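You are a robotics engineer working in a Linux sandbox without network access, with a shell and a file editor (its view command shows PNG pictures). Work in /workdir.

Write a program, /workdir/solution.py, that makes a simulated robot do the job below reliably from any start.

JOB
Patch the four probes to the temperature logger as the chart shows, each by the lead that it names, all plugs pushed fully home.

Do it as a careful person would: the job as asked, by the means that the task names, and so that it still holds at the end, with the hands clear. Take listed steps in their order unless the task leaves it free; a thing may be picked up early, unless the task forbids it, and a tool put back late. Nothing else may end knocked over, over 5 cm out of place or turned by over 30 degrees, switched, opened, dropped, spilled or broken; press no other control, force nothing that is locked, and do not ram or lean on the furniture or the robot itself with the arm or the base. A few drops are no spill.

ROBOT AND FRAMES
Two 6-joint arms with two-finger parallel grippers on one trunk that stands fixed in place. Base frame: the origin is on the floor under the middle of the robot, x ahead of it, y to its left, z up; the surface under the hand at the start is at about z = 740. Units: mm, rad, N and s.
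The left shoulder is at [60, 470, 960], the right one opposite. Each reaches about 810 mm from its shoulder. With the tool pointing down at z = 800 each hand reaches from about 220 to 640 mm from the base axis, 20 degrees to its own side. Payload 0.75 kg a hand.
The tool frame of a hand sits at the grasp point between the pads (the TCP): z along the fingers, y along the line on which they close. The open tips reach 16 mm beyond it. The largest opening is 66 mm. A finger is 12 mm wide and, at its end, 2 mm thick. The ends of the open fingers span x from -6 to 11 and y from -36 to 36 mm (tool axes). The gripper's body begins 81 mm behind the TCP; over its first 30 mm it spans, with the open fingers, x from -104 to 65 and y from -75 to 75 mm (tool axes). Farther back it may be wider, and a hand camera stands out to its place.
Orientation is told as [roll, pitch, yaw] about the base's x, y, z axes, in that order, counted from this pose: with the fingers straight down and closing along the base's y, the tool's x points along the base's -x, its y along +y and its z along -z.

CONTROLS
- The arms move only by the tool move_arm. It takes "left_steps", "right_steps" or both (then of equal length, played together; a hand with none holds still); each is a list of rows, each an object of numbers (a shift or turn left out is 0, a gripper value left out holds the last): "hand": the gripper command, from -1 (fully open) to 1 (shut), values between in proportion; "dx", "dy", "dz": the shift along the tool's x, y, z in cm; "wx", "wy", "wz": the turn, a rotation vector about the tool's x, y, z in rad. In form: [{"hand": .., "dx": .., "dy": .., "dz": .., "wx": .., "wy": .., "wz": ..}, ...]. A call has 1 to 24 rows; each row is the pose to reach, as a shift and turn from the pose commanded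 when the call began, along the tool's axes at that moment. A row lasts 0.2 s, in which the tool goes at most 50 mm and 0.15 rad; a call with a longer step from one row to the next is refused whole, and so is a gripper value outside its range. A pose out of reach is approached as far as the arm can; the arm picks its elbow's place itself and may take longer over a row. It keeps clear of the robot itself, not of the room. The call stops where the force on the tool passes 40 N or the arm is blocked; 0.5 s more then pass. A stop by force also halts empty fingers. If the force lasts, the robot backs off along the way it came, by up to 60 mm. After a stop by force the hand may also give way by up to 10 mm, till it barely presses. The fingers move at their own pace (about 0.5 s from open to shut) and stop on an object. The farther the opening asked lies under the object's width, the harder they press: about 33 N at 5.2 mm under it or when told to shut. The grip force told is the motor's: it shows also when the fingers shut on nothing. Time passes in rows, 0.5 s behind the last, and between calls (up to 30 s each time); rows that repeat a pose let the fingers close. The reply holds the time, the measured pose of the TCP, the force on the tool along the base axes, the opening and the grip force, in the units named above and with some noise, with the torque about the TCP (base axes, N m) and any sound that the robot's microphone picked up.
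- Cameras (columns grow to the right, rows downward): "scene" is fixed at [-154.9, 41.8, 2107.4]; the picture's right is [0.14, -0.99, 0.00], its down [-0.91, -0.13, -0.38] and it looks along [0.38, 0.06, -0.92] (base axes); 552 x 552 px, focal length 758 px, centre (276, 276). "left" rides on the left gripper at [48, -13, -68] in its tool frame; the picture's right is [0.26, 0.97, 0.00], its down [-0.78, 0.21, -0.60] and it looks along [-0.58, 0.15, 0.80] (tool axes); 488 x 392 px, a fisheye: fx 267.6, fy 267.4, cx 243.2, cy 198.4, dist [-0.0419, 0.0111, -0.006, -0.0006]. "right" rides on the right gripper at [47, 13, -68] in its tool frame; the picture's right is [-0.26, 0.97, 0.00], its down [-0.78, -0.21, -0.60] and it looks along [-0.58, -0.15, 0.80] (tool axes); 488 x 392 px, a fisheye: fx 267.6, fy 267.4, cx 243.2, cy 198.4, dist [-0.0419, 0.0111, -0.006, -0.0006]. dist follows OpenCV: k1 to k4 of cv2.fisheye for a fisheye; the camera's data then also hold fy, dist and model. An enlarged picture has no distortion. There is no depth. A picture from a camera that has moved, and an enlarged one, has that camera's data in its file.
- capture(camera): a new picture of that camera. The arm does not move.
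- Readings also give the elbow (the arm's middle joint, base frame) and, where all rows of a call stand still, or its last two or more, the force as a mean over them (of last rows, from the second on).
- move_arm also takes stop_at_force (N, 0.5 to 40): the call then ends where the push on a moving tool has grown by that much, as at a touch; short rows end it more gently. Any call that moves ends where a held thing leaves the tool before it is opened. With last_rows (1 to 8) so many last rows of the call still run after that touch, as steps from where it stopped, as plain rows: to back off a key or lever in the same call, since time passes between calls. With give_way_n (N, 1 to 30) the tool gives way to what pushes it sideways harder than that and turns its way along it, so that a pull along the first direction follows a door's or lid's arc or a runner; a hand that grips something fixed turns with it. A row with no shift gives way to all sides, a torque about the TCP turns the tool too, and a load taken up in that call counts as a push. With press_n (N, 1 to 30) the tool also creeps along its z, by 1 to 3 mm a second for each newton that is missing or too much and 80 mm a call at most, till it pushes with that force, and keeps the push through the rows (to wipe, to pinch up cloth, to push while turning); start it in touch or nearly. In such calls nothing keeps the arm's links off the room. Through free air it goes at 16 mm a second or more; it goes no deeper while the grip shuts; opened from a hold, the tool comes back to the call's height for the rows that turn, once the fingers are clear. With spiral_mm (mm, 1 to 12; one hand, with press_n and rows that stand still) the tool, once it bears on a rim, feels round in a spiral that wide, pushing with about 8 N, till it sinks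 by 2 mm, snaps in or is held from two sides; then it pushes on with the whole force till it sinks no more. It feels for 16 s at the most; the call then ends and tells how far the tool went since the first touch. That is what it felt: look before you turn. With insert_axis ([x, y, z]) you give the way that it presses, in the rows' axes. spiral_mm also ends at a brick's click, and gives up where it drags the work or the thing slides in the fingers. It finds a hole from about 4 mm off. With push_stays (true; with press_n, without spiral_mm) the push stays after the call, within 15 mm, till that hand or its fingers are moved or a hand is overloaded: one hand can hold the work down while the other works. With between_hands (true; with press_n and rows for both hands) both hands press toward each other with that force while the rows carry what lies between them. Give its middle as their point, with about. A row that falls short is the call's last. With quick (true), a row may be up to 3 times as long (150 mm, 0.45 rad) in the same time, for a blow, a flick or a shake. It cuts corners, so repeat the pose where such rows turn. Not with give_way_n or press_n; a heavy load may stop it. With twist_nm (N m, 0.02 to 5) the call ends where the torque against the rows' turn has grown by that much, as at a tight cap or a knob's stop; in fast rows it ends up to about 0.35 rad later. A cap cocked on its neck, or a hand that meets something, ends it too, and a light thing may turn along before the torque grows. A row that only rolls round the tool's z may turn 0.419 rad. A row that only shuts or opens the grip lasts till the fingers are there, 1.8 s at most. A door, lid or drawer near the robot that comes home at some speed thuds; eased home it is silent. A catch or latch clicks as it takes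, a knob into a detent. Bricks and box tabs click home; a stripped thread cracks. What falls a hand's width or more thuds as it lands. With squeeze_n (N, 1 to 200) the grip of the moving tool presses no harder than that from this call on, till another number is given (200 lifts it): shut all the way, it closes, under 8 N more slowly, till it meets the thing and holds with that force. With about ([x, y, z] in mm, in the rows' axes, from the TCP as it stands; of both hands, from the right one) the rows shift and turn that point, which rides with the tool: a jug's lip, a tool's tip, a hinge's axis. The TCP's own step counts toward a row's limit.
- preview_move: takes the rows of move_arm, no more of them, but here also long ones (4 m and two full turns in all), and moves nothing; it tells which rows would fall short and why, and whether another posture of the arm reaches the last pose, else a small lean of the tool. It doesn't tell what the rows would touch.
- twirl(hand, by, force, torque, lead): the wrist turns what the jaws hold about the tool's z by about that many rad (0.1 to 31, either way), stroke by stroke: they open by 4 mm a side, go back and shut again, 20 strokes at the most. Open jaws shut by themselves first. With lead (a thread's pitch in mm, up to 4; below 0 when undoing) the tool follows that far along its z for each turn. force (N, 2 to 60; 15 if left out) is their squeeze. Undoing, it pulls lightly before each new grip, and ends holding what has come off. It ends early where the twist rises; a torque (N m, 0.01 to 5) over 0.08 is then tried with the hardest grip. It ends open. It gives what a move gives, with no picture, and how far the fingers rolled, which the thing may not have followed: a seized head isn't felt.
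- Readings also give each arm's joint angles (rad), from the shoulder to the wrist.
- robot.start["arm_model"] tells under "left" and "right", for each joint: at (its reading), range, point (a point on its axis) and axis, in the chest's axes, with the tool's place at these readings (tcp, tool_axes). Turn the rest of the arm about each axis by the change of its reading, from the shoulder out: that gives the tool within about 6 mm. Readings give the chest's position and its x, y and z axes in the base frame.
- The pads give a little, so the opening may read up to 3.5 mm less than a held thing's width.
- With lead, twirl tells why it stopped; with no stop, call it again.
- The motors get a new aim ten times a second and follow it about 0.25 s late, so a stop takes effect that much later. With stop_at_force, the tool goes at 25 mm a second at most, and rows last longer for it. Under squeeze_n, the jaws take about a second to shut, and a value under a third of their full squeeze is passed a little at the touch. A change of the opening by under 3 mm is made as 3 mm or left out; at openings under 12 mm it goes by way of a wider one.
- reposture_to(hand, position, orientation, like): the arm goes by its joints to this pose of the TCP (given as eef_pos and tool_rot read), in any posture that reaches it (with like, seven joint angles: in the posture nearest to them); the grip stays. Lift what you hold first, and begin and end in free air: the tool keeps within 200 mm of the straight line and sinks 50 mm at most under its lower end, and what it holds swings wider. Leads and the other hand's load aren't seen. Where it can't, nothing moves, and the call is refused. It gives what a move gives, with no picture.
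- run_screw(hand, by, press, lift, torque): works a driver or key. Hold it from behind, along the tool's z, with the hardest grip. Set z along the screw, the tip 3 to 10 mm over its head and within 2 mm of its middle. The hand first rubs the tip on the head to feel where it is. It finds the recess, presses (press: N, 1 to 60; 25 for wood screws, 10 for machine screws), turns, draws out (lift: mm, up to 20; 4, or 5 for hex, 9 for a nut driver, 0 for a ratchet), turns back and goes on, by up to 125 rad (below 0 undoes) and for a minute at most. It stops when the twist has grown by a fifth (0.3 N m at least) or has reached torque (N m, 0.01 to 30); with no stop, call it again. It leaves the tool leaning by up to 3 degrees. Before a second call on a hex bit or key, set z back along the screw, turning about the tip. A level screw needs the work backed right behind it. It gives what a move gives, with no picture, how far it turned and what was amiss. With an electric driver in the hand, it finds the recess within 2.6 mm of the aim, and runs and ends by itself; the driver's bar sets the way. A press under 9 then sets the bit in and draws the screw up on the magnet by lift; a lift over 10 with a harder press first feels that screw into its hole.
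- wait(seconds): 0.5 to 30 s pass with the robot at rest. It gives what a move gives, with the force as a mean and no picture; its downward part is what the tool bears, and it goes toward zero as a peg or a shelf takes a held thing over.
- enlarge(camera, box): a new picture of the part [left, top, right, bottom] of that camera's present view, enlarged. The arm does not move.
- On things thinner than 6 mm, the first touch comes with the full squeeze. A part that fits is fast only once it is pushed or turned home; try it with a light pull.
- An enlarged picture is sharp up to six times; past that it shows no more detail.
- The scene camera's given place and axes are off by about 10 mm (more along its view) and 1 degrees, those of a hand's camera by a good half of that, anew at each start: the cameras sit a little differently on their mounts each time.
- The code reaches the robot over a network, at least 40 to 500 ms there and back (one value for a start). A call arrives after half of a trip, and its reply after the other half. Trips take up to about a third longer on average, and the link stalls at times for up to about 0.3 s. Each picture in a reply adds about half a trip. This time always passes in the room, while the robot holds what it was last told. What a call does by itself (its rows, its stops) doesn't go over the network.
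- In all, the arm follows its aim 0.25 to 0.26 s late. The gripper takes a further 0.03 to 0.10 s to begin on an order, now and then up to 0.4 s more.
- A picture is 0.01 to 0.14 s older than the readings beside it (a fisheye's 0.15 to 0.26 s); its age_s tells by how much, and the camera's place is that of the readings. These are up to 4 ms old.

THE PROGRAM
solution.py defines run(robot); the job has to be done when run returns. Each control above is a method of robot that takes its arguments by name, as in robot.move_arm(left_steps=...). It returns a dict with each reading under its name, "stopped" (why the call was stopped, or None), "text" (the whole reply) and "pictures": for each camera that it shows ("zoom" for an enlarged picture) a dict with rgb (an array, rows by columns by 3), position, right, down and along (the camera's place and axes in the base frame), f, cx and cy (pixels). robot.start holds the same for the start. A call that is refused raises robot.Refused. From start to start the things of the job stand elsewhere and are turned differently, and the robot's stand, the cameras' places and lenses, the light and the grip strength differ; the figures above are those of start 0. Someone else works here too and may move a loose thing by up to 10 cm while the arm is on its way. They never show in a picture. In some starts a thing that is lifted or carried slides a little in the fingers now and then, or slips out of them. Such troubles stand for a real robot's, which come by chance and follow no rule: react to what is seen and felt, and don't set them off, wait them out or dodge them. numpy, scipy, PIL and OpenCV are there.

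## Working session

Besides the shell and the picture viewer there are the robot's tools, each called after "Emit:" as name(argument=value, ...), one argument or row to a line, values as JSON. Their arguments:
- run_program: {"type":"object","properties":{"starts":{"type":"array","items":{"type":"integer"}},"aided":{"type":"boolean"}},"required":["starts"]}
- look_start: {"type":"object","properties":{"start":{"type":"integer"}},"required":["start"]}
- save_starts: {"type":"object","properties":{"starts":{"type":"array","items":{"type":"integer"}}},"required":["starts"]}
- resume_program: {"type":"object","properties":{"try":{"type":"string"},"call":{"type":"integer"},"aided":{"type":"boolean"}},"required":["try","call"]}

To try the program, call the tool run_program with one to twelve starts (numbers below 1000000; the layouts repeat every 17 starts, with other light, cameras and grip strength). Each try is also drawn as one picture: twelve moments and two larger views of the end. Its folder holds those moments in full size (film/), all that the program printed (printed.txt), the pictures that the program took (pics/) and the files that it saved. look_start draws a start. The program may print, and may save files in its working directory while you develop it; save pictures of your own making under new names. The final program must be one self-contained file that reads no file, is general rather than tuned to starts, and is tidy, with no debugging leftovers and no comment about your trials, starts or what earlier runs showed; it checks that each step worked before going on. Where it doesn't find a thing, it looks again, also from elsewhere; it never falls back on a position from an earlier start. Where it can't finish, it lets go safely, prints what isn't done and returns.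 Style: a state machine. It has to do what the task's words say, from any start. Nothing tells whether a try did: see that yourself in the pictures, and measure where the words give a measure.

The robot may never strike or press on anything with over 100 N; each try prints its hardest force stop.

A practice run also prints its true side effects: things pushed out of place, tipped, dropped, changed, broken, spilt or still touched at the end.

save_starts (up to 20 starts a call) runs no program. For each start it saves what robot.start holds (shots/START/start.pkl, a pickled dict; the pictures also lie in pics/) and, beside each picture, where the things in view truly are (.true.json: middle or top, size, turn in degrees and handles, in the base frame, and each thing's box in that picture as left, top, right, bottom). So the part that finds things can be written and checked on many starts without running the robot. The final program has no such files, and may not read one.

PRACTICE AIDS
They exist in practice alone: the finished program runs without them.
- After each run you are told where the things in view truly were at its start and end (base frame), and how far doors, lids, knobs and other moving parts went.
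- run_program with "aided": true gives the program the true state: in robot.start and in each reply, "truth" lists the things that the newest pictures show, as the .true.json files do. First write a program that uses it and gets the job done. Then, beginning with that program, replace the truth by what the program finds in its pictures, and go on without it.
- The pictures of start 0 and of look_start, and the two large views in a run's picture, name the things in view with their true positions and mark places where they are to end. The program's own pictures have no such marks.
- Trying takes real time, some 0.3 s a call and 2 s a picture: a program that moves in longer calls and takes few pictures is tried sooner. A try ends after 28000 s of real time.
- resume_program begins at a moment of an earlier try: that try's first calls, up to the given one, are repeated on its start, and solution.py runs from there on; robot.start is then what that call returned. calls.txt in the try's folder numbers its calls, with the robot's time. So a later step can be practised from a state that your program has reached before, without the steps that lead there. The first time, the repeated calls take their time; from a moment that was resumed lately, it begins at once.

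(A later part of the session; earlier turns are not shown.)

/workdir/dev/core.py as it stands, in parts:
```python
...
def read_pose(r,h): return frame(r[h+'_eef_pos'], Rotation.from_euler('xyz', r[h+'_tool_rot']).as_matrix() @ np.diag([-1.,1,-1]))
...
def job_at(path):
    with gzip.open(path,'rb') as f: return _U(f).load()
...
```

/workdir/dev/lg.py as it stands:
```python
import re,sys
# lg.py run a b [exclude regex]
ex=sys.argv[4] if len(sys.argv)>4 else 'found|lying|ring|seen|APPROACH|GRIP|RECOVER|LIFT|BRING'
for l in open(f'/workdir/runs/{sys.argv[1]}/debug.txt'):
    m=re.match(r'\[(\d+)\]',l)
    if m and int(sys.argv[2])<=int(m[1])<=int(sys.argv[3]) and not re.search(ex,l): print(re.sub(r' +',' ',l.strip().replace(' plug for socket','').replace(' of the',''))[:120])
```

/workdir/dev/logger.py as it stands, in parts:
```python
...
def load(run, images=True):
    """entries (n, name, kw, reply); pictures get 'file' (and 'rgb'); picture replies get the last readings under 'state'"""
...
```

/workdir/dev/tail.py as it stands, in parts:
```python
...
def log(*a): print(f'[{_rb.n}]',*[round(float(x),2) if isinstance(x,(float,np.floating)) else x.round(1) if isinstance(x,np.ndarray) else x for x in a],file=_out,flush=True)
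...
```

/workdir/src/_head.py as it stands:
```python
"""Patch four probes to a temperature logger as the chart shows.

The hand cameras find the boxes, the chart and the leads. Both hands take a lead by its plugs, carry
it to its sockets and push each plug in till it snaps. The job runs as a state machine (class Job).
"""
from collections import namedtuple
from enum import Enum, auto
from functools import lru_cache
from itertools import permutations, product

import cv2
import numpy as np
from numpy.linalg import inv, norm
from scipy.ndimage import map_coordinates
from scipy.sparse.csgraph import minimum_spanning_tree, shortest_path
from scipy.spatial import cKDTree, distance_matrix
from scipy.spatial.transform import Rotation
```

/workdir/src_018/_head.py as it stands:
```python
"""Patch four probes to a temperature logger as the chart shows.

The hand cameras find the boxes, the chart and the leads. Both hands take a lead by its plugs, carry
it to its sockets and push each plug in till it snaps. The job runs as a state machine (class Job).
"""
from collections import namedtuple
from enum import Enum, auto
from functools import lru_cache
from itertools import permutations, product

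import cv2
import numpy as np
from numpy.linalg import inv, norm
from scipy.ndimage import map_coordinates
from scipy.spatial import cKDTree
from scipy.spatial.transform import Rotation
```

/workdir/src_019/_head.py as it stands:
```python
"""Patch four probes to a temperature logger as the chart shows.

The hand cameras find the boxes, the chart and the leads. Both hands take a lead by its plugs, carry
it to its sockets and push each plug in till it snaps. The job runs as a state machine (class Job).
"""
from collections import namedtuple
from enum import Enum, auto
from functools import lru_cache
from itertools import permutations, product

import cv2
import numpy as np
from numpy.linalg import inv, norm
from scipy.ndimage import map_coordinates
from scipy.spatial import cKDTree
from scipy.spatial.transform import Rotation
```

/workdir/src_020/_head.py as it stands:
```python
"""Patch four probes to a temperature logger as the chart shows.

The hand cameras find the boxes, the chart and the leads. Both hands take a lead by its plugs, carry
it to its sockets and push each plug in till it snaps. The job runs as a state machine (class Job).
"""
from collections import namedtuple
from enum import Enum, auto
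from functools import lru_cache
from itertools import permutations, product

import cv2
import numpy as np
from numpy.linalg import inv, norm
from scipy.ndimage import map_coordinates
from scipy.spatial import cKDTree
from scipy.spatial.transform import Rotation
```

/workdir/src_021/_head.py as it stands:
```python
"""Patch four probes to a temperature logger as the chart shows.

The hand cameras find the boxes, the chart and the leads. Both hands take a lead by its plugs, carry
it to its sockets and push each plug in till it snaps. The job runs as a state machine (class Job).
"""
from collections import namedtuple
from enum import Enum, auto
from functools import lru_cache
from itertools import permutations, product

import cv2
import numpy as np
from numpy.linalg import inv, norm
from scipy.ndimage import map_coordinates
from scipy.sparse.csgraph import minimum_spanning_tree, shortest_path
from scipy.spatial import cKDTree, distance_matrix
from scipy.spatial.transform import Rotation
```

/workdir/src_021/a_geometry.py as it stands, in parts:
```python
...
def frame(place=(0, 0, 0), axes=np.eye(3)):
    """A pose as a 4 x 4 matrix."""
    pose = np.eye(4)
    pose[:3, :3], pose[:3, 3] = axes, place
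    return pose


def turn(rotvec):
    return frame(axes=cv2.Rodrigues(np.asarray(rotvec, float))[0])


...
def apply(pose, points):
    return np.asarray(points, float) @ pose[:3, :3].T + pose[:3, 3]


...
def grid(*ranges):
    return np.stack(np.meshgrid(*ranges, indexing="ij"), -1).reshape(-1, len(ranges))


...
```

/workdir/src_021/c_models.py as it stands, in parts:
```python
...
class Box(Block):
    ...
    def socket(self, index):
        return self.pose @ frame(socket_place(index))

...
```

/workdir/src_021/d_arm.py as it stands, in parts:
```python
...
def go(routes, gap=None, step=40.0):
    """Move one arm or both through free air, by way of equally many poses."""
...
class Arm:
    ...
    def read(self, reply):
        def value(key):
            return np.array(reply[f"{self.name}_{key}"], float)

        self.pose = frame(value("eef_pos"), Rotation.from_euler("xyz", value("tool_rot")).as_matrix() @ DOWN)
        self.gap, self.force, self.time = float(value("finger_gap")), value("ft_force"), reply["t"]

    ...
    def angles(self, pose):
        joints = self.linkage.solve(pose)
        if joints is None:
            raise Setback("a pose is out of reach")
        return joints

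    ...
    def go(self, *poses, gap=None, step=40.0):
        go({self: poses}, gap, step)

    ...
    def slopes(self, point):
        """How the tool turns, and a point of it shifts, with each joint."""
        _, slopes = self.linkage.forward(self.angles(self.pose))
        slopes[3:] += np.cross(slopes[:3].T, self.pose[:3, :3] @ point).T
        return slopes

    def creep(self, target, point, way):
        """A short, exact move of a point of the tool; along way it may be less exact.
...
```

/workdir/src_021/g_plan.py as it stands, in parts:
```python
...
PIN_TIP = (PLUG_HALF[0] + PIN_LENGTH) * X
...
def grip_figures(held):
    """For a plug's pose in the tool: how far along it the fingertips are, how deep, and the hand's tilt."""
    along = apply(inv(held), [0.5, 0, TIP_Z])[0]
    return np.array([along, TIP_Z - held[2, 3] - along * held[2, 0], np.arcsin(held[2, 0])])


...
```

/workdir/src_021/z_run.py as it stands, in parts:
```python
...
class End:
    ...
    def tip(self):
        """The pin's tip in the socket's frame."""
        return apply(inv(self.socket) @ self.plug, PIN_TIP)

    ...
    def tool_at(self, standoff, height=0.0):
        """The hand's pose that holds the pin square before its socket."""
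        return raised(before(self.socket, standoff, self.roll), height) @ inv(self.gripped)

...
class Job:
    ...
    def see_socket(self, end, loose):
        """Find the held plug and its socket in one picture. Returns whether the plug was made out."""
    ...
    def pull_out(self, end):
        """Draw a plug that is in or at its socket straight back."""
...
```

```bash
cd /workdir; python3 dev/lg.py 021_start4 96 265 'found|lying|seen|APPROACH|GRIP|RECOVER|LIFT|BRING|held|ring|off|gap|ranks|tip \[-[0-9][0-9]|\(3, 0|\(6, 0'| cut -c1-220; cat dev/contact.py
```

```text
[96] tip [-4.7 -0.9 0.4] [-0. -0. -0.1] F [-5.9 2.5 1. ]
[98] tip [-2.7 0.4 0.7] [-0. -0. -0.] F [-5.7 2.7 1.6]
[98] PUSH the yellow 1 probe box
[99] press 3.0 (1, 0, 0) [-1.3 0. 0.5] [-14.9 5.6 8.3] None None
[102] press 3.0 (10, 0, 0) [-1.1 -0.3 0.2] [-25.2 5.2 8.8] None None
[103] press -1.12 (0, 0, 0) [-1.5 -0.3 -0.1] [-3.4 0.8 3.6] None None
[104] tip [-1.4 -0.5 0.8] [ 0.3 -0.6 0.3] F [-3.4 0.8 3.6]
[104] SETBACK the yellow 1 probe box did not go home
[105] press -18 (0, 0, 0) [-14.3 3. -5. ] [ 6.5 -3.5 -3.7] None None
[108] ALIGN the yellow 1 probe box
[116] tip [-5.3 0. -0.7] [ 0.2 -0. 0.2] F [-5.7 2.2 1.8]
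[116] PUSH the yellow 1 probe box
[117] press 3.0 (1, 0, 0) [-1.7 -0.3 -3.6] [-12.1 5. 3.2] None None
[120] press 3.0 (10, 0, 0) [-1.6 -0.6 -3.7] [-17.8 1.4 1.6] None None
[121] press -1.59 (0, 0, 0) [-2.3 -0.3 -4.2] [ 6.2 -5.3 -3.1] None None
[122] tip [-2.4 -0.1 -4.1] [ 0.4 0.6 -0.4] F [ 6.2 -5.3 -3.1]
[122] SETBACK the yellow 1 probe box did not go home
[123] press -18 (0, 0, 0) [-16.2 2.9 -4.5] [ 6.3 -2.8 -4. ] None None
[126] ALIGN the yellow 1 probe box
[132] tip [-9.2 0.6 -0.5] [ 0.1 -0. 0.1] F [-5.7 2.1 1.2]
[134] tip [-4.1 0.9 0.1] [-0. 0.1 0.1] F [-6. 2.6 2. ]
[136] tip [-1.9 -0.4 0.4] [-0. 0.3 0.1] F [-6.6 2.3 1.1]
[136] PUSH the yellow 1 probe box
[137] press 3.0 (1, 0, 0) [-2. -1.4 -2.4] [-12. 4.3 2.9] None None
[140] press 3.0 (10, 0, 0) [-1.8 -1.6 -2.5] [-20.4 3. 4.7] None None
[141] press -1.77 (0, 0, 0) [-1.9 -1.7 -4.1] [ 1.4 -1.6 -2.5] None None
[142] tip [-2. -1.6 -4.1] [ 0.4 0.7 -0.4] F [ 1.4 -1.6 -2.5]
[142] SETBACK the yellow 1 probe box did not go home
[143] press -18 (0, 0, 0) [-14.1 1.4 -4.9] [ 6.3 -3.4 -3.3] None None
[146] ALIGN the yellow 1 probe box
[152] tip [-8.9 0.1 -0.1] [ 0.1 0.2 -0.1] F [-6.6 2.4 1.9]
[154] tip [-4.7 1.8 -0.6] [-0. 0.3 0. ] F [-6.4 2.7 1.1]
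[156] tip [-1.6 1. -0.2] [0.3 0. 0. ] F [-6.5 3.9 1.6]
[156] PUSH the yellow 1 probe box
[157] press 3.0 (1, 0, 0) [-1.6 0.5 -1.5] [-11.7 4.4 3.3] None None
[160] press 3.0 (10, 0, 0) [-1.4 0.1 -1.7] [-22.3 3.9 3. ] None None
[161] press -1.41 (0, 0, 0) [-1.8 0.6 -5.2] [ 4.2 -2.6 -4. ] None None
[162] tip [-1.6 0.8 -5.3] [ 0.7 0.1 -0.1] F [ 4.2 -2.6 -4. ]
[162] SETBACK the yellow 1 probe box did not go home
[163] press -18 (0, 0, 0) [-13.7 2. -3.2] [ 5.9 -3.1 -3.4] None None
[165] LAY_DOWN the yellow 1 probe box
[167] laid [372.6 309.2 749.5] [ 1.7 -0.7 1.6]
[170] SURVEY None
[178] grip [-2.5 -0.4 -1.9] [ 0. -11.5 -22.9] 26.39 1.08 98.92
[184] pre [ 0.3 1.7 -2.1] [-0.6 -1. 4.1]
[186] at [-0. 1.8 -1.3] [-3.3 -2.3 6.7]
[192] grip [-2.5 0. -3.9] [ -0. 0. -22.9] 25.0 0.45 103.36
[200] at [ 0.1 0.3 -2.3] [1. 3.7 6.4]
[207] ALIGN the blue 3 probe box
[213] tip [-8.6 2.1 0.1] [ 0.2 0.2 -0.2] F [-4.9 5.1 1.3]
[215] tip [-4.5 -0. -0.6] [ 0.1 0. -0.2] F [-5.9 6.3 1.6]
[215] PUSH the blue 3 probe box
[216] press 3.0 (1, 0, 0) [-0.9 0.4 -0.6] [-9.7 6.1 3.6] None None
[219] press 3.0 (10, 0, 0) [-0.3 -0.6 -0.2] [-18.2 3.8 5.5] None None
[220] press -0.34 (0, 0, 0) [-0.4 -0.1 -0.1] [ 0.7 -3.3 2.6] None None
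[221] tip [-0.3 0.2 0. ] [ 0.2 -0.1 -0. ] F [ 0.7 -3.3 2.6]
[221] SETBACK the blue 3 probe box did not go home
[222] press -5.29 (-2, 0, 0) [-8.5 -0.6 -4.4] [ 6. -5.9 -3.5] None None
[223] press -18 (0, 0, 0) [-15.2 3.5 -5.7] [ 6.5 -5.2 -3.5] None None
[227] ALIGN the blue 3 probe box
[233] tip [-8.1 -0.4 1.1] [-0.4 -0.1 -0.2] F [-6.4 5.3 1.9]
[235] tip [-4. -0.3 0.5] [ 0.2 0.2 -0.1] F [-6.4 4.9 1.4]
[235] PUSH the blue 3 probe box
[236] press 3.0 (1, 0, 0) [-1.3 0.1 -3.2] [-8.7 5.8 3.2] None None
[239] press 3.0 (10, 0, 0) [-1.3 -0.3 -3.2] [-17. 2.4 2.9] None None
[240] press -1.26 (0, 0, 0) [-2.8 1.3 -6.9] [ 6. -5.7 -2.9] None None
[241] tip [-2.4 1.5 -6.7] [ 0.4 0.4 -0.4] F [ 6. -5.7 -2.9]
[241] SETBACK the blue 3 probe box did not go home
[242] press -18 (0, 0, 0) [-16.9 3.8 -8.5] [ 6.1 -5.8 -3.7] None None
[246] ALIGN the blue 3 probe box
[252] tip [-9.3 3. 1.4] [-0.1 0.3 -0. ] F [-5.1 5.4 2. ]
[254] tip [-3.8 0.1 -0.6] [ 0.4 -0.1 -0.3] F [-5.5 6.2 1.6]
[254] PUSH the blue 3 probe box
[255] press 3.0 (1, 0, 0) [ 0.9 -0.5 0.8] [-9.7 6.3 3.8] None None
[258] press 5.96 (10, 0, 0) [ 4. -0.8 0.8] [-16.6 3.7 4.4] None None
[259] press 7.01 (13, 0, 0) [ 6.3 -1. 0.8] [-13.8 2.5 -0.1] None None
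[260] press 9.31 (16, 0, 0) [ 8.8 -1.3 0.5] [-24.7 6.1 1. ] snap None
[261] press 8.82 (0, 0, 0) [ 8.8 -0.6 0.7] [ 1.8 -3.4 2.2] None None
[262] tip [ 8.7 -0.3 0.9] [ 0.6 -0.4 -0. ] F [ 1.8 -3.4 2.2]
[262] bias left [-0.7 0.1 1.5]
[262] RELEASE the blue 3 probe box
import re,sys,glob,numpy as np
vec=lambda s:np.array(s.split(),float)
rows=[]
for f in sorted(sum((glob.glob(f'/workdir/runs/{r}_*/debug.txt') for r in sys.argv[1].split(',')),[])):
    L=open(f).read().split('\n')
    for i,l in enumerate(L):
        if '] PUSH' in l:
            pre=next(x for x in L[i::-1] if '] tip' in x or 'REGRIP' in x)
            if 'REGRIP' in pre: continue
            pre=vec(re.findall(r'\[([^\]]*)\]',pre)[1]); P=[]; k=i+1
            while '] press' in L[k]: P.append(L[k]); k+=1
            T=[vec(re.findall(r'\[([^\]]*)\]',p)[1]) for p in P]; ok=any('snap' in p for p in P)
            fin=next((vec(re.findall(r'\[([^\]]*)\]',x)[1]) for x in L[k:k+6] if '] tip' in x),T[-1])
            rows.append((ok,f[14:-10],l.split(']')[0][1:],pre,T[0],fin))
for ok,f,n,pre,a,b in rows:
    if not ok: print('FAIL',f,n,'pre',pre,'first',a,'end',b)
G=[r for r in rows if r[0]]; np.set_printoptions(precision=2,suppress=True)
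for nm,A in (('pre',[r[3] for r in G]),('first',[r[4] for r in G]),('final',[r[5] for r in G]),('first-pre',[r[4]-r[3] for r in rows]),('first-final',[r[4]-r[5] for r in G])): print(nm,np.mean(A,0),np.std(A,0))
print(len(G),len(rows))
```

```bash
cd /workdir; cat dev/core.py dev/logger.py dev/build.py; ls runs/021_start3/states | head -50 | tr '\n' ' '; cat src/b_kinematics.py
```

```text
import glob, sys, os, pickle
sys.path.insert(0,'/workdir/dev')
for _f in ['/workdir/src/_head.py']+sorted(glob.glob('/workdir/src/[a-y]_*.py')):
    exec(compile(open(_f).read(),_f,'exec'))
from logger import load, rgb
def log(*a): pass
from mont import mont
np.set_printoptions(precision=3,suppress=True,linewidth=170)
def read_pose(r,h): return frame(r[h+'_eef_pos'], Rotation.from_euler('xyz', r[h+'_tool_rot']).as_matrix() @ np.diag([-1.,1,-1]))
def draw(view, pose, outline, found=None, im=None, k=1):
    if im is None: im=cv2.resize(view.rgb[:,:,::-1].clip(0,255).astype(np.uint8),None,fx=k,fy=k,interpolation=cv2.INTER_CUBIC)
    px=view.project(apply(pose,outline[:,0]))
    for i,q in enumerate(px):
        if abs(q).max()<5000: cv2.circle(im,tuple((((q+0.5)*k-0.5)*16).astype(int)),10,(0,255,0) if found is None or found[i] else (255,0,255),-1,cv2.LINE_AA,4)
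    return im
class Fake:
    def __init__(s,start): s.start=start
def arms_of(start): r=Fake(start); return Arm(r,'left'),Arm(r,'right')
def shot(k): return pickle.load(open(f'/workdir/shots/{k}/start.pkl','rb'))
def views(run,balance=True):
    """zoom views of a run, with the noted camera fixes"""
    log=load(run); arms={a.name:a for a in arms_of(log[0][3])}; out=[]
    for n,name,tag,d in log:
        if name=='note' and tag=='fix':
            arms[d[0]].fix=d[1]
            if len(d)>3: arms[d[0]].balance=d[3]
    for n,name,kw,r in log:
        if name=='enlarge' and kw['camera'] in arms:
            a=arms[kw['camera']]; v=View(r['pictures']['zoom'],a.fix); v.tool=v.pose@inv(a.mount@a.fix); v.gap=r['state'][a.name+'_finger_gap']; v.n=n; v.arm=a; v.state=r['state']
            if balance: v.rgb=v.rgb*a.balance.astype(np.float32)
            out.append(v)
    return out
import gzip,re
exec(compile(re.sub(r'^ *(log|note)\(.*\n','',open('/workdir/src/z_run.py').read(),flags=re.M),'z_run','exec'))
class _U(pickle.Unpickler):
    def persistent_load(s,p): return None if p=='robot' else globals()[p[4:]]
def job_at(path):
    with gzip.open(path,'rb') as f: return _U(f).load()
def view_of(entry,arm,boxes=True):
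    n,name,kw,r=entry
    v=View(rgb(r['pictures']['zoom']),arm.fix); v.tool=v.pose@inv(arm.mount@arm.fix); v.gap=r['state'][arm.name+'_finger_gap']; v.n=n; v.state=r['state']
    t=table_tint(v,arm.boxes.values()); v.rgb=v.rgb*(arm.balance if t is None else t).astype(np.float32); return v
def seated_cases(runs):
    out=[]
    for d in runs:
        lg={e[0]:e for e in load(d,False) if e[1]=='enlarge'}
        for f in sorted(glob.glob(d+'/states/*_release.pkl'),key=lambda s:int(s.split('/')[-1].split('_')[0])):
            n=int(f.split('/')[-1].split('_')[0]); job=job_at(f); e=job.end
            out.append((d[5:],n,e,view_of(lg[n],e.arm)))
    return out
import pickle, cv2, numpy as np, glob
class Logged:
    """dev-only wrapper: records every call and reply"""
    def __init__(self, robot):
        self._r = robot; self.Refused = robot.Refused; self.start = robot.start
        self.f = open('log.pkl', 'wb'); self.n = 0; self._dump('start', {}, robot.start)
    def _dump(self, name, kw, r):
        r = dict(r); r['pictures'] = {c: {k: v for k, v in p.items() if k != 'rgb'} for c, p in r.get('pictures', {}).items()}
        pickle.dump((self.n, name, kw, r), self.f); self.f.flush()
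    def note(self, tag, data):
        pickle.dump((self.n, 'note', tag, data), self.f); self.f.flush()
    def __getattr__(self, name):
        fn = getattr(self._r, name)
        def call(**kw):
            r = fn(**kw); self.n += 1; self._dump(name, kw, r); return r
        return call
def load(run, images=True):
    """entries (n, name, kw, reply); pictures get 'file' (and 'rgb'); picture replies get the last readings under 'state'"""
    if not run.startswith('/') and not run.startswith('runs'): run = glob.glob(f'/workdir/runs/{run}_*')[0]
    out = []
    with open(f'{run}/log.pkl', 'rb') as f:
        while True:
            try: out.append(pickle.load(f))
            except (EOFError, pickle.UnpicklingError): break
    files = sorted(glob.glob(f'{run}/pics/*.png'), key=lambda s: int(s.split('/')[-1].split('_')[0]))
    state = None
    for n, name, kw, r in out:
        if name == 'note': continue
        if 'left_eef_pos' in r: state = r
        else: r['state'] = state
        for c, p in r['pictures'].items():
            k = next((i for i, f in enumerate(files) if f.endswith(f'_{c}.png')), None)
            if k is None: continue
            p['file'] = files.pop(k)
            if images: p['rgb'] = cv2.imread(p['file'])[:, :, ::-1].copy()
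    return out
def rgb(p):
    if 'rgb' not in p: return dict(p, rgb=cv2.imread(p['file'])[:, :, ::-1].copy())
    return p
import glob, sys, re
# build.py [final] [extra.py] [state.pkl]: solution.py = src parts (+ experiment); with "final" the logger is left out
args=sys.argv[1:]
parts=['/workdir/src/_head.py']+sorted(glob.glob('/workdir/src/[a-z]_*.py'))+[a for a in args if a.endswith('.py')]
text='\n\n'.join(open(f).read() for f in parts)
if 'final' in args:
    text=re.sub(r'^ *(log|note)\(.*\n','',text,flags=re.M)
else:
    import os
    resume=next((os.path.abspath(a) for a in args if a.endswith('.pkl')),None)
    text+=f'\n\nRESUME={resume!r}'+open('/workdir/dev/tail.py').read()
open('/workdir/solution.py','w').write(text)
compile(text,'solution.py','exec')
0_calibrate.pkl 104_push.pkl 110_recover.pkl 111_lift.pkl 112_bring.pkl 114_align.pkl 122_push.pkl 128_recover.pkl 130_lift.pkl 131_bring.pkl 133_align.pkl 141_push.pkl 147_recover.pkl 149_lift.pkl 150_bring.pkl 152_align.pkl 160_push.pkl 166_recover.pkl 168_lift.pkl 169_bring.pkl 170_lay_down.pkl 175_bring.pkl 175_lift.pkl 175_survey.pkl 180_approach.pkl 184_grip.pkl 192_lift.pkl 193_bring.pkl 195_align.pkl 19_read_chart.pkl 203_push.pkl 209_recover.pkl 211_lift.pkl 212_bring.pkl 214_align.pkl 224_push.pkl 231_release.pkl 234_bring.pkl 234_survey.pkl 239_approach.pkl 23_measure_sockets.pkl 243_grip.pkl 251_approach.pkl 255_grip.pkl 263_lift.pkl 264_bring.pkl 267_align.pkl 277_push.pkl 284_release.pkl 287_bring.pkl # --------------------------------------------------------------------------- kinematics

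DOWN = np.diag([-1.0, 1.0, -1.0])       # the tool's axes with the fingers straight down
MOVING = [0, 1, 3, 4, 5, 6]             # the third of the seven joint readings is a dummy


class Linkage:
    """Forward and inverse kinematics of one arm, from the model that the robot gives."""

    def __init__(self, model, chest):
        self.rest = np.array(model["at"])[MOVING]
        self.limits = np.array(model["range"])[MOVING]
        self.points = apply(chest, model["point"])[MOVING]
        self.axes = unit(np.array(model["axis"])[MOVING] @ chest[:3, :3].T)
        self.tool = chest @ frame(model["tcp"], Rotation.from_matrix(np.transpose(model["tool_axes"])).as_matrix())

    def forward(self, joints):
        """The tool's pose, and how it turns and shifts with each joint."""
        chain, points, axes = np.eye(4), [], []
        for point, axis, change in zip(self.points, self.axes, joints - self.rest):
            points.append(apply(chain, point))
            axes.append(chain[:3, :3] @ axis)
            link = turn(axis * change)
            link[:3, 3] = point - link[:3, :3] @ point
            chain = chain @ link
        pose = chain @ self.tool
        return pose, np.vstack([np.transpose(axes), np.cross(axes, pose[:3, 3] - points).T])

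    def solve(self, pose):
        """Joint angles for a pose with the elbow up and the wrist bent down; None out of reach."""
        shoulder, elbow, wrist = self.points[[1, 2, 4]]
        upper, fore = norm(elbow - shoulder), norm(wrist - elbow)
        reach = apply(pose @ inv(self.tool), wrist) - shoulder
        span = norm(reach)
        if not abs(upper - fore) + 1 < span < upper + fore - 1:
            return None

        def bearing(v):
            return np.arctan2(v[1], v[0])

        def dip(v):
            return np.arctan2(norm(v[:2]), v[2])

        def opposite(a, b, c):
            return np.arccos((a * a + b * b - c * c) / (2 * a * b))

        joints = self.rest.copy()
        joints[0] += self.axes[0, 2] * (bearing(reach) - bearing(wrist - shoulder))
        for sign, v in ((1, reach), (-1, wrist - shoulder)):
            joints[1] += sign * (dip(v) - opposite(upper, norm(v), fore))
            joints[2] -= sign * opposite(upper, fore, norm(v))
        joints[3:] = 0
        straight, slopes = self.forward(joints)
        roll, bend = slopes[:3, 3], slopes[:3, 4]
        basis = np.stack([np.cross(bend, roll), bend, roll], 1)
        rest = basis.T @ pose[:3, :3] @ straight[:3, :3].T @ basis
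        joints[3:] = (np.arctan2(rest[1, 2], rest[0, 2]), np.arccos(np.clip(rest[2, 2], -1, 1)),
                      np.arctan2(rest[2, 1], -rest[2, 0]) * np.sign(slopes[:3, 5] @ roll))
        return joints

    def slack(self, joints):
        """The least angle that any joint has left to the end of its range."""
        return min(np.min(joints - self.limits[:, 0]), np.min(self.limits[:, 1] - joints))
```

```bash
cd /workdir; cat > dev/t34.py <<'EOF'
from core import *
# joint-level look at the first press step
rows=[]
for d in sorted(glob.glob('/workdir/runs/021_*')+glob.glob('/workdir/runs/020_*')):
    L={e[0]:e for e in load(d,False) if e[1]!='note'}
    for f in sorted(glob.glob(d+'/states/*_push.pkl'),key=lambda s:int(s.split('/')[-1].split('_')[0])):
        n=int(f.split('/')[-1].split('_')[0]); job=job_at(f); e=job.end; a=e.arm
        if e.tip[0]>1 or n+1 not in L: continue
        kw,r=L[n+1][2:]
        row=kw[a.name+'_steps'][-1]; step=frame(10*np.array([row['dx'],row['dy'],row['dz']]))@turn(np.array([row['wx'],row['wy'],row['wz']]))
        aim1=a.aim@step; pose1=read_pose(r,a.name)
        A0,A1,Q0,Q1=[a.angles(p) for p in (a.aim,aim1,a.pose,pose1)]
        pin=apply(e.gripped,PIN_TIP); target=frame(apply(e.socket,[3,0,0.3])-apply(a.pose,pin))@a.pose
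        W=a.angles(target)
        tip1=apply(inv(e.socket)@pose1@e.gripped,PIN_TIP)
        rows.append((d[14:],n,a.name,e.tip,tip1,A0-Q0,A1-A0,Q1-Q0,W-Q0,a.lag,a.band,a.slopes(pin)[3:],r['t']-a.time))
pickle.dump(rows,open('/tmp/first_press.pkl','wb'))
np.set_printoptions(precision=1)
for r in rows:
    if abs(r[4][2])>1.4 or len(sys.argv)>1:
        print(r[0],r[1],r[2],r[3],r[4],'dt %.1f'%r[12]); print('    lag',r[9]*1000,' want',r[8]*1000,'\n    aimed',r[6]*1000,' made',r[7]*1000,' dz/dq',r[11][2])
print(len(rows))
EOF
python3 dev/t34.py 2>&1 | head -90
```

```text
020_start11 360 right [-4.2 -0.3 -0.8] [ 0.6 -0.9 -2.4] dt 2.6
    lag [-3.   6.6 -6.5 -2.  -2.   3.5]  want [-12.8   8.9 -22.2  11.9   6.9 -25.4] 
    aimed [-18.4  13.1 -23.5  13.7  10.1 -32.4]  made [-12.3  10.2 -15.8  17.6   3.  -32.9]  dz/dq [   0.  -485.9 -284.2  -58.7  -29.9   -0.1]
020_start2 234 left [-3.6 -0.3  0.4] [ 1.1  2.5 -2.4] dt 2.0
    lag [-4.4  9.4 -5.1 -2.   0.5  2.1]  want [ -9.8  11.9 -23.5  14.5   7.1 -24.5] 
    aimed [-12.4  12.8 -26.8  17.    7.6 -30. ]  made [-13.7  12.4 -13.5  14.2  -1.2 -21.1]  dz/dq [  -0.  -474.9 -290.1  -41.2  -54.7    0.5]
021_start1 164 left [-1.3 -1.2 -0.5] [ 1.9  1.2 -1.6] dt 1.6
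    lag [-3.3  6.5 -6.5 -2.  -2.  -3.5]  want [ -9.6   1.3  -5.6   4.6   0.2 -13.8] 
    aimed [-15.9   6.3  -6.5   6.2   3.  -13.8]  made [ -9.4   2.7  -1.3   5.4  -2.3 -12.2]  dz/dq [   0.  -521.9 -300.8  -69.2  -33.6   -2. ]
021_start3 104 right [-3.8 -0.1 -0.1] [-0.6  0.7 -3. ] dt 2.4
    lag [-4.5  8.3 -6.5  2.  -2.  -0.5]  want [-10.2  12.7 -25.5   6.5   9.9 -17. ] 
    aimed [-14.2  15.7 -26.8   4.3  12.9 -20. ]  made [ -4.6  15.9 -21.2   8.5  11.  -16.4]  dz/dq [   0.  -524.5 -302.   -47.7  -51.1   -0.2]
021_start3 203 right [-5.   0.2  0. ] [-0.   0.5 -3.2] dt 2.3
    lag [-4.5  8.8 -6.5  2.  -2.  -3.5]  want [-12.7  14.3 -27.9   9.    9.4 -21.9] 
    aimed [-16.7  16.8 -29.2   6.9  12.5 -21.9]  made [ -9.4  18.6 -25.4  16.6   9.4 -23.1]  dz/dq [   0.  -522.4 -302.1  -51.3  -50.    -0.3]
021_start4 116 left [-5.3  0.  -0.7] [-1.7 -0.3 -3.6] dt 2.2
    lag [-4.5  8.8 -6.4  2.  -0.3 -3.5]  want [-10.4  14.7 -32.9   5.2  16.4 -16.4] 
    aimed [-13.2  16.1 -34.7   3.   17.2 -16.4]  made [ -7.   19.7 -29.1  13.1  23.1 -23.4]  dz/dq [   0.  -471.8 -273.1  -32.9  -43.5    1.2]
021_start4 136 left [-1.9 -0.4  0.4] [-2.  -1.4 -2.4] dt 1.9
    lag [-1.9 10.1 -3.2 -2.  -1.3  0.5]  want [ -7.    9.6 -18.3   2.8   7.6 -10. ] 
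    aimed [-12.4   9.7 -23.3   4.6   9.4 -14. ]  made [ -0.5  13.2 -16.7   9.1  19.  -17.2]  dz/dq [   0.  -475.  -275.3  -32.4  -44.4    1.1]
021_start4 156 left [-1.6  1.  -0.2] [-1.6  0.5 -1.5] dt 2.1
    lag [ 4.5  8.6 -3.5  2.  -2.   0.3]  want [ -3.7   9.6 -20.7   2.8  10.4  -7.1] 
    aimed [-15.5  11.2 -25.5   0.6  12.9 -10.9]  made [ -0.2   9.3 -15.7   7.2  20.9 -10.9]  dz/dq [   0.  -474.6 -274.6  -32.9  -43.7    1.3]
021_start4 235 left [-4.  -0.3  0.5] [-1.3  0.1 -3.2] dt 2.1
    lag [-4.5  9.  -6.5 -0.8  2.   3.3]  want [-11.1  12.8 -25.    5.7   8.3 -17.6] 
    aimed [-15.2  15.1 -26.3   6.    7.4 -24.4]  made [ -7.1  13.  -13.1   8.4   2.6 -15.8]  dz/dq [   0.  -528.8 -297.3  -58.3  -36.3    1.4]
021_start7 151 right [-4.9 -0.7  0.5] [ 3.4 -1.3  1.7] dt 1.8
    lag [-4.5 12.4 -6.5  2.  -0.2 -3.5]  want [ -9.3  19.7 -37.4   7.1  14.8 -17.4] 
    aimed [-13.4  19.1 -38.8   4.8  15.8 -17.5]  made [-11.1  16.4 -36.6   6.1  18.5 -20.8]  dz/dq [   0.  -566.7 -325.7  -55.4  -57.5   -0. ]
021_start7 321 right [-4.5  0.6 -0.4] [ 1.1 -1.7 -4.1] dt 1.8
    lag [-4.5  7.6 -6.5  2.  -2.  -3.5]  want [-10.6  22.9 -48.1   7.8  24.1 -16.4] 
    aimed [-16.8  29.  -49.    5.3  27.1 -16.4]  made [-10.7  22.8 -35.9   9.6  20.2 -16.8]  dz/dq [   0.  -679.2 -392.2  -33.  -104.1   -7.2]
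021_start7 342 right [-2.8 -0.9 -1.7] [ 0.5  1.2 -4.4] dt 1.8
    lag [-2.5  7.2 -6.5 -0.1  2.  -2.5]  want [ -6.5  21.2 -49.3   6.1  27.4 -12.1] 
    aimed [-14.7  27.6 -50.2   5.8  26.3 -13.2]  made [ -3.   30.9 -56.    8.6  32.4 -10. ]  dz/dq [   0.  -679.4 -391.5  -35.6 -102.8   -6.9]
116
```

```bash
cd /workdir; grep -l spiral dev/*.py src*/*.py 2>/dev/null; grep -n spiral dev/exp*.py | head; ls dev; ls runs; cat NOTES* 2>/dev/null | head -50
```

```text
__pycache__
base.py
build.py
contact.py
core.py
drift.py
ed.py
exp1.py
exp2.py
exp3.py
exp4.py
exp5.py
exp6.py
exp7.py
ffit.pkl
fingers.py
fingers2.py
flag.py
fobs.pkl
fric.py
fric2.py
heard.py
joints.py
lag.pkl
lag2.py
lag3.py
lagdata.py
lagplot.py
laydowns.py
layouts.pkl
lg.py
logger.py
metro.py
mont.py
o.png
o1.png
pics.py
plugcal.py
pushes.py
ringcal.py
show.py
stiff.py
t1.py
t10.py
t11.py
t12.py
t13.py
t14.py
t15.py
t16.py
t17.py
t18.py
t19.py
t2.py
t20.py
t21.py
t22.py
t23.py
t3.py
t30.py
t31.py
t32.py
t33.py
t34.py
t4.py
t5.py
t6.py
t7.py
t8.py
t9.py
tail.py
tilts.py
002_start7
003_start0
004_start0
005_start0
005_start1
005_start2
005_start3
005_start4
005_start5
005_start6
005_start7
005_start8
006_start10
006_start11
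006_start12
006_start13
006_start14
006_start15
006_start16
006_start9
007_start0
008_start0
009_start0
010_start0
011_start0
011_start11
012_start1
012_start10
012_start12
012_start13
012_start2
012_start3
012_start4
012_start5
012_start6
012_start7
012_start8
012_start9
013_start3
014_start3
015_start3
016_start0
016_start11
016_start3
016_start5
017_start5
018_start0
018_start13
018_start14
018_start5
019_start0
019_start11
019_start13
019_start15
019_start5
019_start6
020_start0
020_start1
020_start11
020_start13
020_start16
020_start2
021_start1
021_start13
021_start16
021_start3
021_start4
021_start7
021_start8
021_start9
```

```bash
cd /workdir; cat dev/tail.py; cat dev/exp7.py
```

```text
import sys, os, pickle, json, time; sys.path.insert(0,'/workdir/dev')
from logger import Logged
np.set_printoptions(precision=3,suppress=True,linewidth=170)
_run=run
_out=open('debug.txt','w')
def log(*a): print(f'[{_rb.n}]',*[round(float(x),2) if isinstance(x,(float,np.floating)) else x.round(1) if isinstance(x,np.ndarray) else x for x in a],file=_out,flush=True)
def note(tag,data): _rb.note(tag,data)
class _P(pickle.Pickler):
    def persistent_id(s,o):
        if o is _rb: return 'robot'
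        if isinstance(o,type) and globals().get(o.__name__) is o and o.__module__==__name__: return 'cls:'+o.__name__
class _U(pickle.Unpickler):
    def persistent_load(s,p): return _rb if p=='robot' else globals()[p[4:]]
def _wrap(name):
    fn=getattr(Job,name)
    def state(self):
        import gzip
        os.makedirs('states',exist_ok=True)
        keep={m:m.rgb for m in self.maps.values()}
        for m in keep: m.rgb=m.rgb.clip(0,255).astype(np.uint8)[:1,:1]
        with gzip.open(f'states/{_rb.n}_{name}.pkl','wb',1) as f: _P(f).dump(self)
        for m in keep: m.rgb=keep[m]
        return fn(self)
    setattr(Job,name,state)
if 'Job' in globals():
    for _s in State:
        if _s.name!='DONE': _wrap(_s.name.lower())
def load_job(path):
    import gzip
    with gzip.open(path,'rb') as f: return _U(f).load()
def run(robot):
    global _rb
    _rb=Logged(robot)
    if RESUME:
        job=load_job(RESUME); n,name=os.path.basename(RESUME)[:-4].split('_',1); _rb.n=int(n)
        if 'resumed' in globals(): return resumed(job)
        return job.run(State[name.upper()])
    _run(_rb)
def measure(job,end,tag):
    arm=end.arm
    view=arm.look(np.r_[apply(end.socket, grid([0],[-PITCH,PITCH],[0])),[apply(end.plug,-PIN_TIP)]],14)
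    near=[i for i in range(4) if abs(i-end.index)==1]
    plug=fit_held_plug(view,end.colour,end.held@turn(end.twist*X),False).pose
    img=100*np.log(smooth(view.rgb,0.8)+30); eye=apply(inv(plug),view.eye)
    outline=np.concatenate([socket_outline(i,end.pale) for i in near+[end.index]])
    def at(pose):
        p=apply(pose,outline[:,0]); l=apply(inv(plug),p)
        return outline[in_sight(view,p,0.5)&~(behind_plug(l,eye,.4)|behind_rod(l,eye,(15,25.4),(2.9,2.9)))]
    steps=np.arange(-6,6.1,1.)
    _,start=best_shift(view,img,at(end.box),end.box,grid(steps,steps,steps),0.8*pixel_scale(view,end.socket[:3,3]))
    f=fit_outline(view,img,at,end.box,end.socket,[.03]*3+[6]*3,(5,4,3,2,1.5,1.5),start)
    s=f.pose@frame(socket_place(end.index)); rel=inv(s)@plug
    log('  see',tag,'tip',apply(rel,PIN_TIP),'pitch,yaw',np.degrees([-rel[2,0],rel[1,0]]),'box moved',apply(inv(end.socket),s[:3,3]),np.degrees(rotvec(inv(end.socket)@s)),'fig',grip_figures(inv(view.tool)@plug)*[1,1,57.3],f.found.mean())

def trial(job,end,pitch,yaw,fy,fz,recentre=True,look=False):
    arm=end.arm
    tilt=frame(PIN_TIP)@turn(np.radians([0,pitch,yaw]))@frame(-PIN_TIP)
    job.see_socket(end,True)
    for standoff in (6,3,3,3,3):
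        arm.creep(before(end.socket,standoff,end.roll)@tilt@inv(end.held),apply(end.held,PIN_TIP))
        tip=job.see_socket(end,False)
        if tip[0]>-5.5 and norm(tip[1:])<1.0: break
    axes,point=end.socket[:3,:3],apply(end.held,PIN_TIP); axis=axes[:,0]
    start,rest=arm.pose,arm.angles(arm.aim)-arm.lag-arm.angles(arm.pose)
    side=np.zeros(2)
    def now(): return apply(inv(end.socket)@end.plug,PIN_TIP)
    def press(reach,force,sf=(0,0)):
        base=frame(axes@(np.r_[reach,side]-tip))@start
        wanted=arm.angles(base); travel=wanted-arm.angles(frame(-3*axis)@base)
        lead=0.8*DEAD_BAND*np.clip(travel/0.002,-1,1)*np.sign(force)
        return arm.shift_aim(wanted+rest+lead+arm.yielding(axes@np.r_[force,sf],point)-arm.angles(arm.aim),4)
    res=None; depth=tip[0]
    for force in (1,3,6,8,10,12,14,16,18,20,22,24,26,28,30):
        r=press(min(max(depth,0)+3,PIN_LENGTH),force,(fy,fz) if force>=6 else (0,0)); depth=now()[0]
        if recentre and force==6: side=now()[1:]
        log('  press',force,now(),arm.force,r.get('heard'),r['stopped'] and 'STOP')
        if 'snap' in str(r.get('heard')): res=force; break
        if r['stopped']: break
        if look and force in (3,12,20): measure(job,end,force)
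    print((pitch,yaw,fy,fz,recentre),'->',res,end='; '); log('RESULT',pitch,yaw,fy,fz,recentre,'->',res)
    if r['stopped']: rest=np.zeros(6)
    press(depth,0)
    if look: measure(job,end,'rest')
    for force in (-2,-5,-8,-11,-14,-17,-20,-24,-28):
        r=press(now()[0]-2,force)
        log('  pull',force,now(),arm.force,r.get('heard'))
        if now()[0]<5: break
    press(-8,0); press(-12,0)

def resumed(job):
    end=job.end
    end.arm.go(frame(-8*end.socket[:3,0])@end.arm.aim,step=4)
    trial(job,end,0,0,0,0,False,True)
    for v in ((0,0,0,0),(3,0,0,0),(-3,0,0,0),(0,3,0,0),(0,-3,0,0),(0,0,4,0),(0,0,-4,0),(0,0,0,3),(0,0,0,-3),(0,0,0,0)):
        trial(job,end,*v)
```

```bash
cd /workdir; cat > dev/exp8.py <<'EOF'
def resumed(job):
    end=job.end; arm=end.arm
    for k,(dy,dz,press,width) in enumerate(((2,0,8,4),(-2,0,8,4),(0,2,8,4),(0,-2,8,4),(2,2,4,4),(-2,-2,4,4),(0,-3,14,5),(2.5,0,14,5))):
        job.see_socket(end,True)
        for standoff in (9,5,3):
            arm.creep(frame(end.socket[:3,:3]@[0,dy,dz])@end.tool_at(standoff,0),apply(end.gripped,PIN_TIP),end.socket[:3,0])
            job.see_socket(end,False)
        before_=end.tip; t0=arm.time
        axis=arm.aim[:3,:3].T@end.socket[:3,0]
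        r=arm.robot.move_arm(**{f"{arm.name}_steps":[{}]*3},press_n=press,spiral_mm=width,insert_axis=[float(v) for v in axis])
        arm.read(r); arm.aim=arm.pose; arm.lag=arm.sag=np.zeros(6)
        log('TEXT',r['text'].split('\n')[:3])
        if k==0: print(r['text'][:1500])
        job.see_socket(end,True)
        print((dy,dz,press,width),before_.round(1),'->',end.tip.round(1),r.get('heard'),r['stopped'],'t %.1f'%(r['t']-t0),(grip_figures(end.gripped)*[1,1,57.3]).round(1),arm.force)
        job.pull_out(end)
        arm.go(end.tool_at(16,2),step=8)
EOF
python3 dev/build.py dev/exp8.py runs/021_start3/states/104_push.pkl
```

```text
(no output)
```

Emit:
resume_program(
  try="021_start3",
  call=104,
  aided=true,
)

```text
start 3: the program ran to its end; ended at 406 s after 107 calls; force stops 0; side effects: blue lead b is still touched; picture: runs/022_start3/film.png
truly, at the start (base frame, mm): yellow lead middle [344.0, -22.0, 743.0]; yellow plug middle [349.0, 248.0, 747.0], turned -31.0 degrees; yellow plug middle [339.0, -291.0, 747.0], turned -38.0 degrees; red lead middle [302.0, 128.0, 743.0]; red plug middle [344.0, 395.0, 747.0], turned 19.0 degrees; red plug middle [260.0, -138.0, 747.0], turned -99.0 degrees; blue lead middle [406.0, 62.0, 743.0]; blue plug middle [391.0, 331.0, 747.0], turned -23.0 degrees; blue plug middle [422.0, -207.0, 747.0], turned -113.0 degrees; green lead middle [251.0, -11.0, 743.0]; green plug middle [226.0, 258.0, 747.0], turned -159.0 degrees; green plug middle [276.0, -279.0, 747.0], turned 25.0 degrees
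truly, at the end (base frame, mm): yellow lead middle [331.0, -22.0, 743.0]; yellow plug middle [348.0, 248.0, 747.0], turned -10.0 degrees; yellow plug middle [339.0, -291.0, 747.0], turned -16.0 degrees; red lead middle [302.0, 129.0, 743.0]; red plug middle [344.0, 395.0, 747.0], turned -180.0 degrees; red plug middle [260.0, -138.0, 747.0], turned -99.0 degrees; blue lead middle [345.0, 20.0, 757.0]; blue plug middle [468.0, 197.0, 785.0], turned -32.0 degrees; blue plug middle [442.0, -150.0, 779.0], turned 0.0 degrees; green lead middle [251.0, -11.0, 743.0]; green plug middle [226.0, 258.0, 747.0], turned -149.0 degrees; green plug middle [276.0, -279.0, 747.0], turned -37.0 degrees; patch chart middle [729.0, 61.0, 903.0], turned -87.0 degrees
t: 183.4
left_eef_pos: [221.5, 318.4, 1129.3]
left_tool_rot: [-0.004, -0.122, 0.005]
left_ft_force: [0.2, -0.3, 0.3]
left_mean force: [0.69, -0.51, -0.43]
left_torque: [0.03, -0.02, 0.02]
left_finger_gap: 28.1
left_grasp_force: 0.0
left_joint angles: [0.833, -0.483, 0.0, 1.803, -0.089, 1.737, 0.819]
left_elbow: [2.2, 533.9, 1252.9]
right_eef_pos: [455.7, -150.0, 791.8]
right_tool_rot: [0.033, -0.223, -0.007]
right_ft_force: [-11.5, 4.6, 1.5]
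right_mean force: [-15.1, -0.7, -0.41]
right_torque: [-0.2, 0.19, -0.17]
right_finger_gap: 12.9
right_grasp_force: 23.7
right_joint angles: [0.728, 0.649, 0.0, 1.552, -0.178, 0.761, 0.85]
right_elbow: [230.9, -318.0, 1163.2]
right joints allow a turn about the tool's z of: [2.094, -3.84]
the right tool went since the first touch: [1.4, -0.2, -1.8]
chest position: [-0.5, -0.1, 960.0]
chest axes: [[1.0, 0.0, 0.0005], [0.0, 1.0, 0.0001], [-0.0005, -0.0001, 1.0]]
(2, 0, 8, 4) [-1.6  2.6  0.9] -> [-0.1  4.1 -5. ] None None t 18.6 [-2.7  4.3 17.7] [-11.5   4.6   1.5]
(-2, 0, 8, 4) [-1.  -2.7  3.1] -> [ 7.9 -0.8  2.2] snap stopped in row 3 (right hand): it sank and bears again, or is held from two sides; the commanded pose is now the measured one t 13.1 [-2.   4.3 18.6] [-0.5 -0.9  2.6]
(0, 2, 8, 4) [-3.5 -0.7  1.5] -> [8.  1.2 1.6] snap stopped in row 3 (right hand): it sank and bears again, or is held from two sides; the commanded pose is now the measured one t 12.8 [-2.2  4.3 17.5] [-1.2 -0.9  3.2]
(0, -2, 8, 4) [-3.2  0.2 -3.2] -> [-0.2  3.2 -6.5] None None t 18.6 [-1.9  4.8 13.1] [-14.5  -0.8  -1.3]
(2, 2, 4, 4) [-5.3  3.3  1.1] -> [-1.1  5.9 16.1] None None t 19.0 [-0.3  5.2 13.4] [-10.8   0.2  -2.7]
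(-2, -2, 4, 4) [-2.6 -2.1 -2.7] -> [-1.1  1.4  0.4] None None t 18.6 [-0.3  5.3 12.3] [-19.8  -7.8   5.9]
(0, -3, 14, 5) [-2.6  0.3 -2.6] -> [-1.2  4.3 -3.9] None None t 18.6 [ 0.3  4.8 15.3] [-11.4   4.5  -5. ]
(2.5, 0, 14, 5) [0.5 0.5 2. ] -> [8.1 1.4 1.7] snap stopped in row 3 (right hand): it sank and bears again, or is held from two sides; the commanded pose is now the measured one t 11.8 [ 0.9  4.4 18.1] [-0.8 -1.4  1.8]
```

```bash
cd /workdir; cat > dev/t35.py <<'EOF'
import re,sys,glob,numpy as np
np.set_printoptions(precision=2,suppress=True)
vec=lambda s:np.array(s.split(),float)
rows=[]
for f in sorted(sum((glob.glob(f'/workdir/runs/{r}_*/debug.txt') for r in sys.argv[1].split(',')),[])):
    L=open(f).read().split('\n'); seen=set()
    for i,l in enumerate(L):
        if '] PUSH' in l:
            pre=next(x for x in L[i::-1] if '] tip' in x or 'REGRIP' in x)
            if 'REGRIP' in pre: continue
            pre=vec(re.findall(r'\[([^\]]*)\]',pre)[1]); P=[]; k=i+1
            while '] press' in L[k]: P.append(L[k]); k+=1
            T=[vec(re.findall(r'\[([^\]]*)\]',p)[1]) for p in P]; ok=any('snap' in p for p in P)
            side='probe' in l
            fin=next((vec(re.findall(r'\[([^\]]*)\]',x)[1]) for x in L[k:k+6] if '] tip' in x),T[-1])
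            inh=next((t for t in T if t[0]>2),None)
            rows.append((ok,side,side not in seen,pre,T[0],inh,fin,f[14:-10]))
            if ok: seen.add(side)
for side in (True,False):
  for first in (True,False):
    G=[r for r in rows if r[1]==side and r[2]==first]; S=[r for r in G if r[0]]
    print('probe' if side else 'logger','first' if first else 'later',len(S),'/',len(G))
    for nm,k in (('pre',3),('1st',4),('inhole',5),('final',6)):
        A=np.array([r[k] for r in S]); print('    ',nm,A.mean(0),A.std(0))
import matplotlib; matplotlib.use('Agg'); import matplotlib.pyplot as plt
fig,ax=plt.subplots(1,3,figsize=(15,5))
for r in rows:
    c='g' if r[0] else 'r'; m='o' if r[1] else '^'
    ax[0].plot(r[3][1],r[3][2],c+m); ax[1].plot(r[4][1],r[4][2],c+m); ax[2].plot(r[3][0],r[4][0],c+m)
for a in ax: a.grid()
plt.savefig('/workdir/dev/o.png',dpi=70)
EOF
python3 dev/t35.py 019,020,021
```

```text
probe first 18 / 27
     pre [-3.69  0.1  -0.05] [1.34 0.39 0.44]
     1st [ 2.18 -0.06  0.26] [0.66 0.54 0.42]
     inhole [ 2.92 -0.06  0.31] [0.75 0.59 0.34]
     final [10.23  0.06  0.11] [0.99 0.5  0.52]
probe later 58 / 59
     pre [-3.28  0.04 -0.07] [1.45 0.68 0.54]
     1st [2.04 0.04 0.21] [0.58 0.56 0.46]
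     inhole [2.94 0.02 0.22] [0.58 0.54 0.45]
     final [9.99 0.02 0.02] [0.61 0.36 0.4 ]
logger first 18 / 24
     pre [-3.92  0.08  0.06] [1.22 0.5  0.33]
     1st [ 2.43 -0.41  0.13] [0.78 0.53 0.56]
     inhole [ 3.16 -0.36  0.17] [0.52 0.62 0.51]
     final [10.78 -0.42 -0.27] [1.15 0.67 0.88]
logger later 57 / 64
     pre [-3.41  0.03 -0.02] [1.42 0.74 0.66]
     1st [ 1.92 -0.02  0.27] [0.85 0.6  0.48]
     inhole [ 2.95 -0.06  0.33] [0.53 0.57 0.42]
     final [10.08 -0.03  0.03] [0.78 0.48 0.66]Traceback (most recent call last):
  File "/workdir/dev/t35.py", line 25, in <module>
    import matplotlib; matplotlib.use('Agg'); import matplotlib.pyplot as plt
    ^^^^^^^^^^^^^^^^^
ModuleNotFoundError: No module named 'matplotlib'
```

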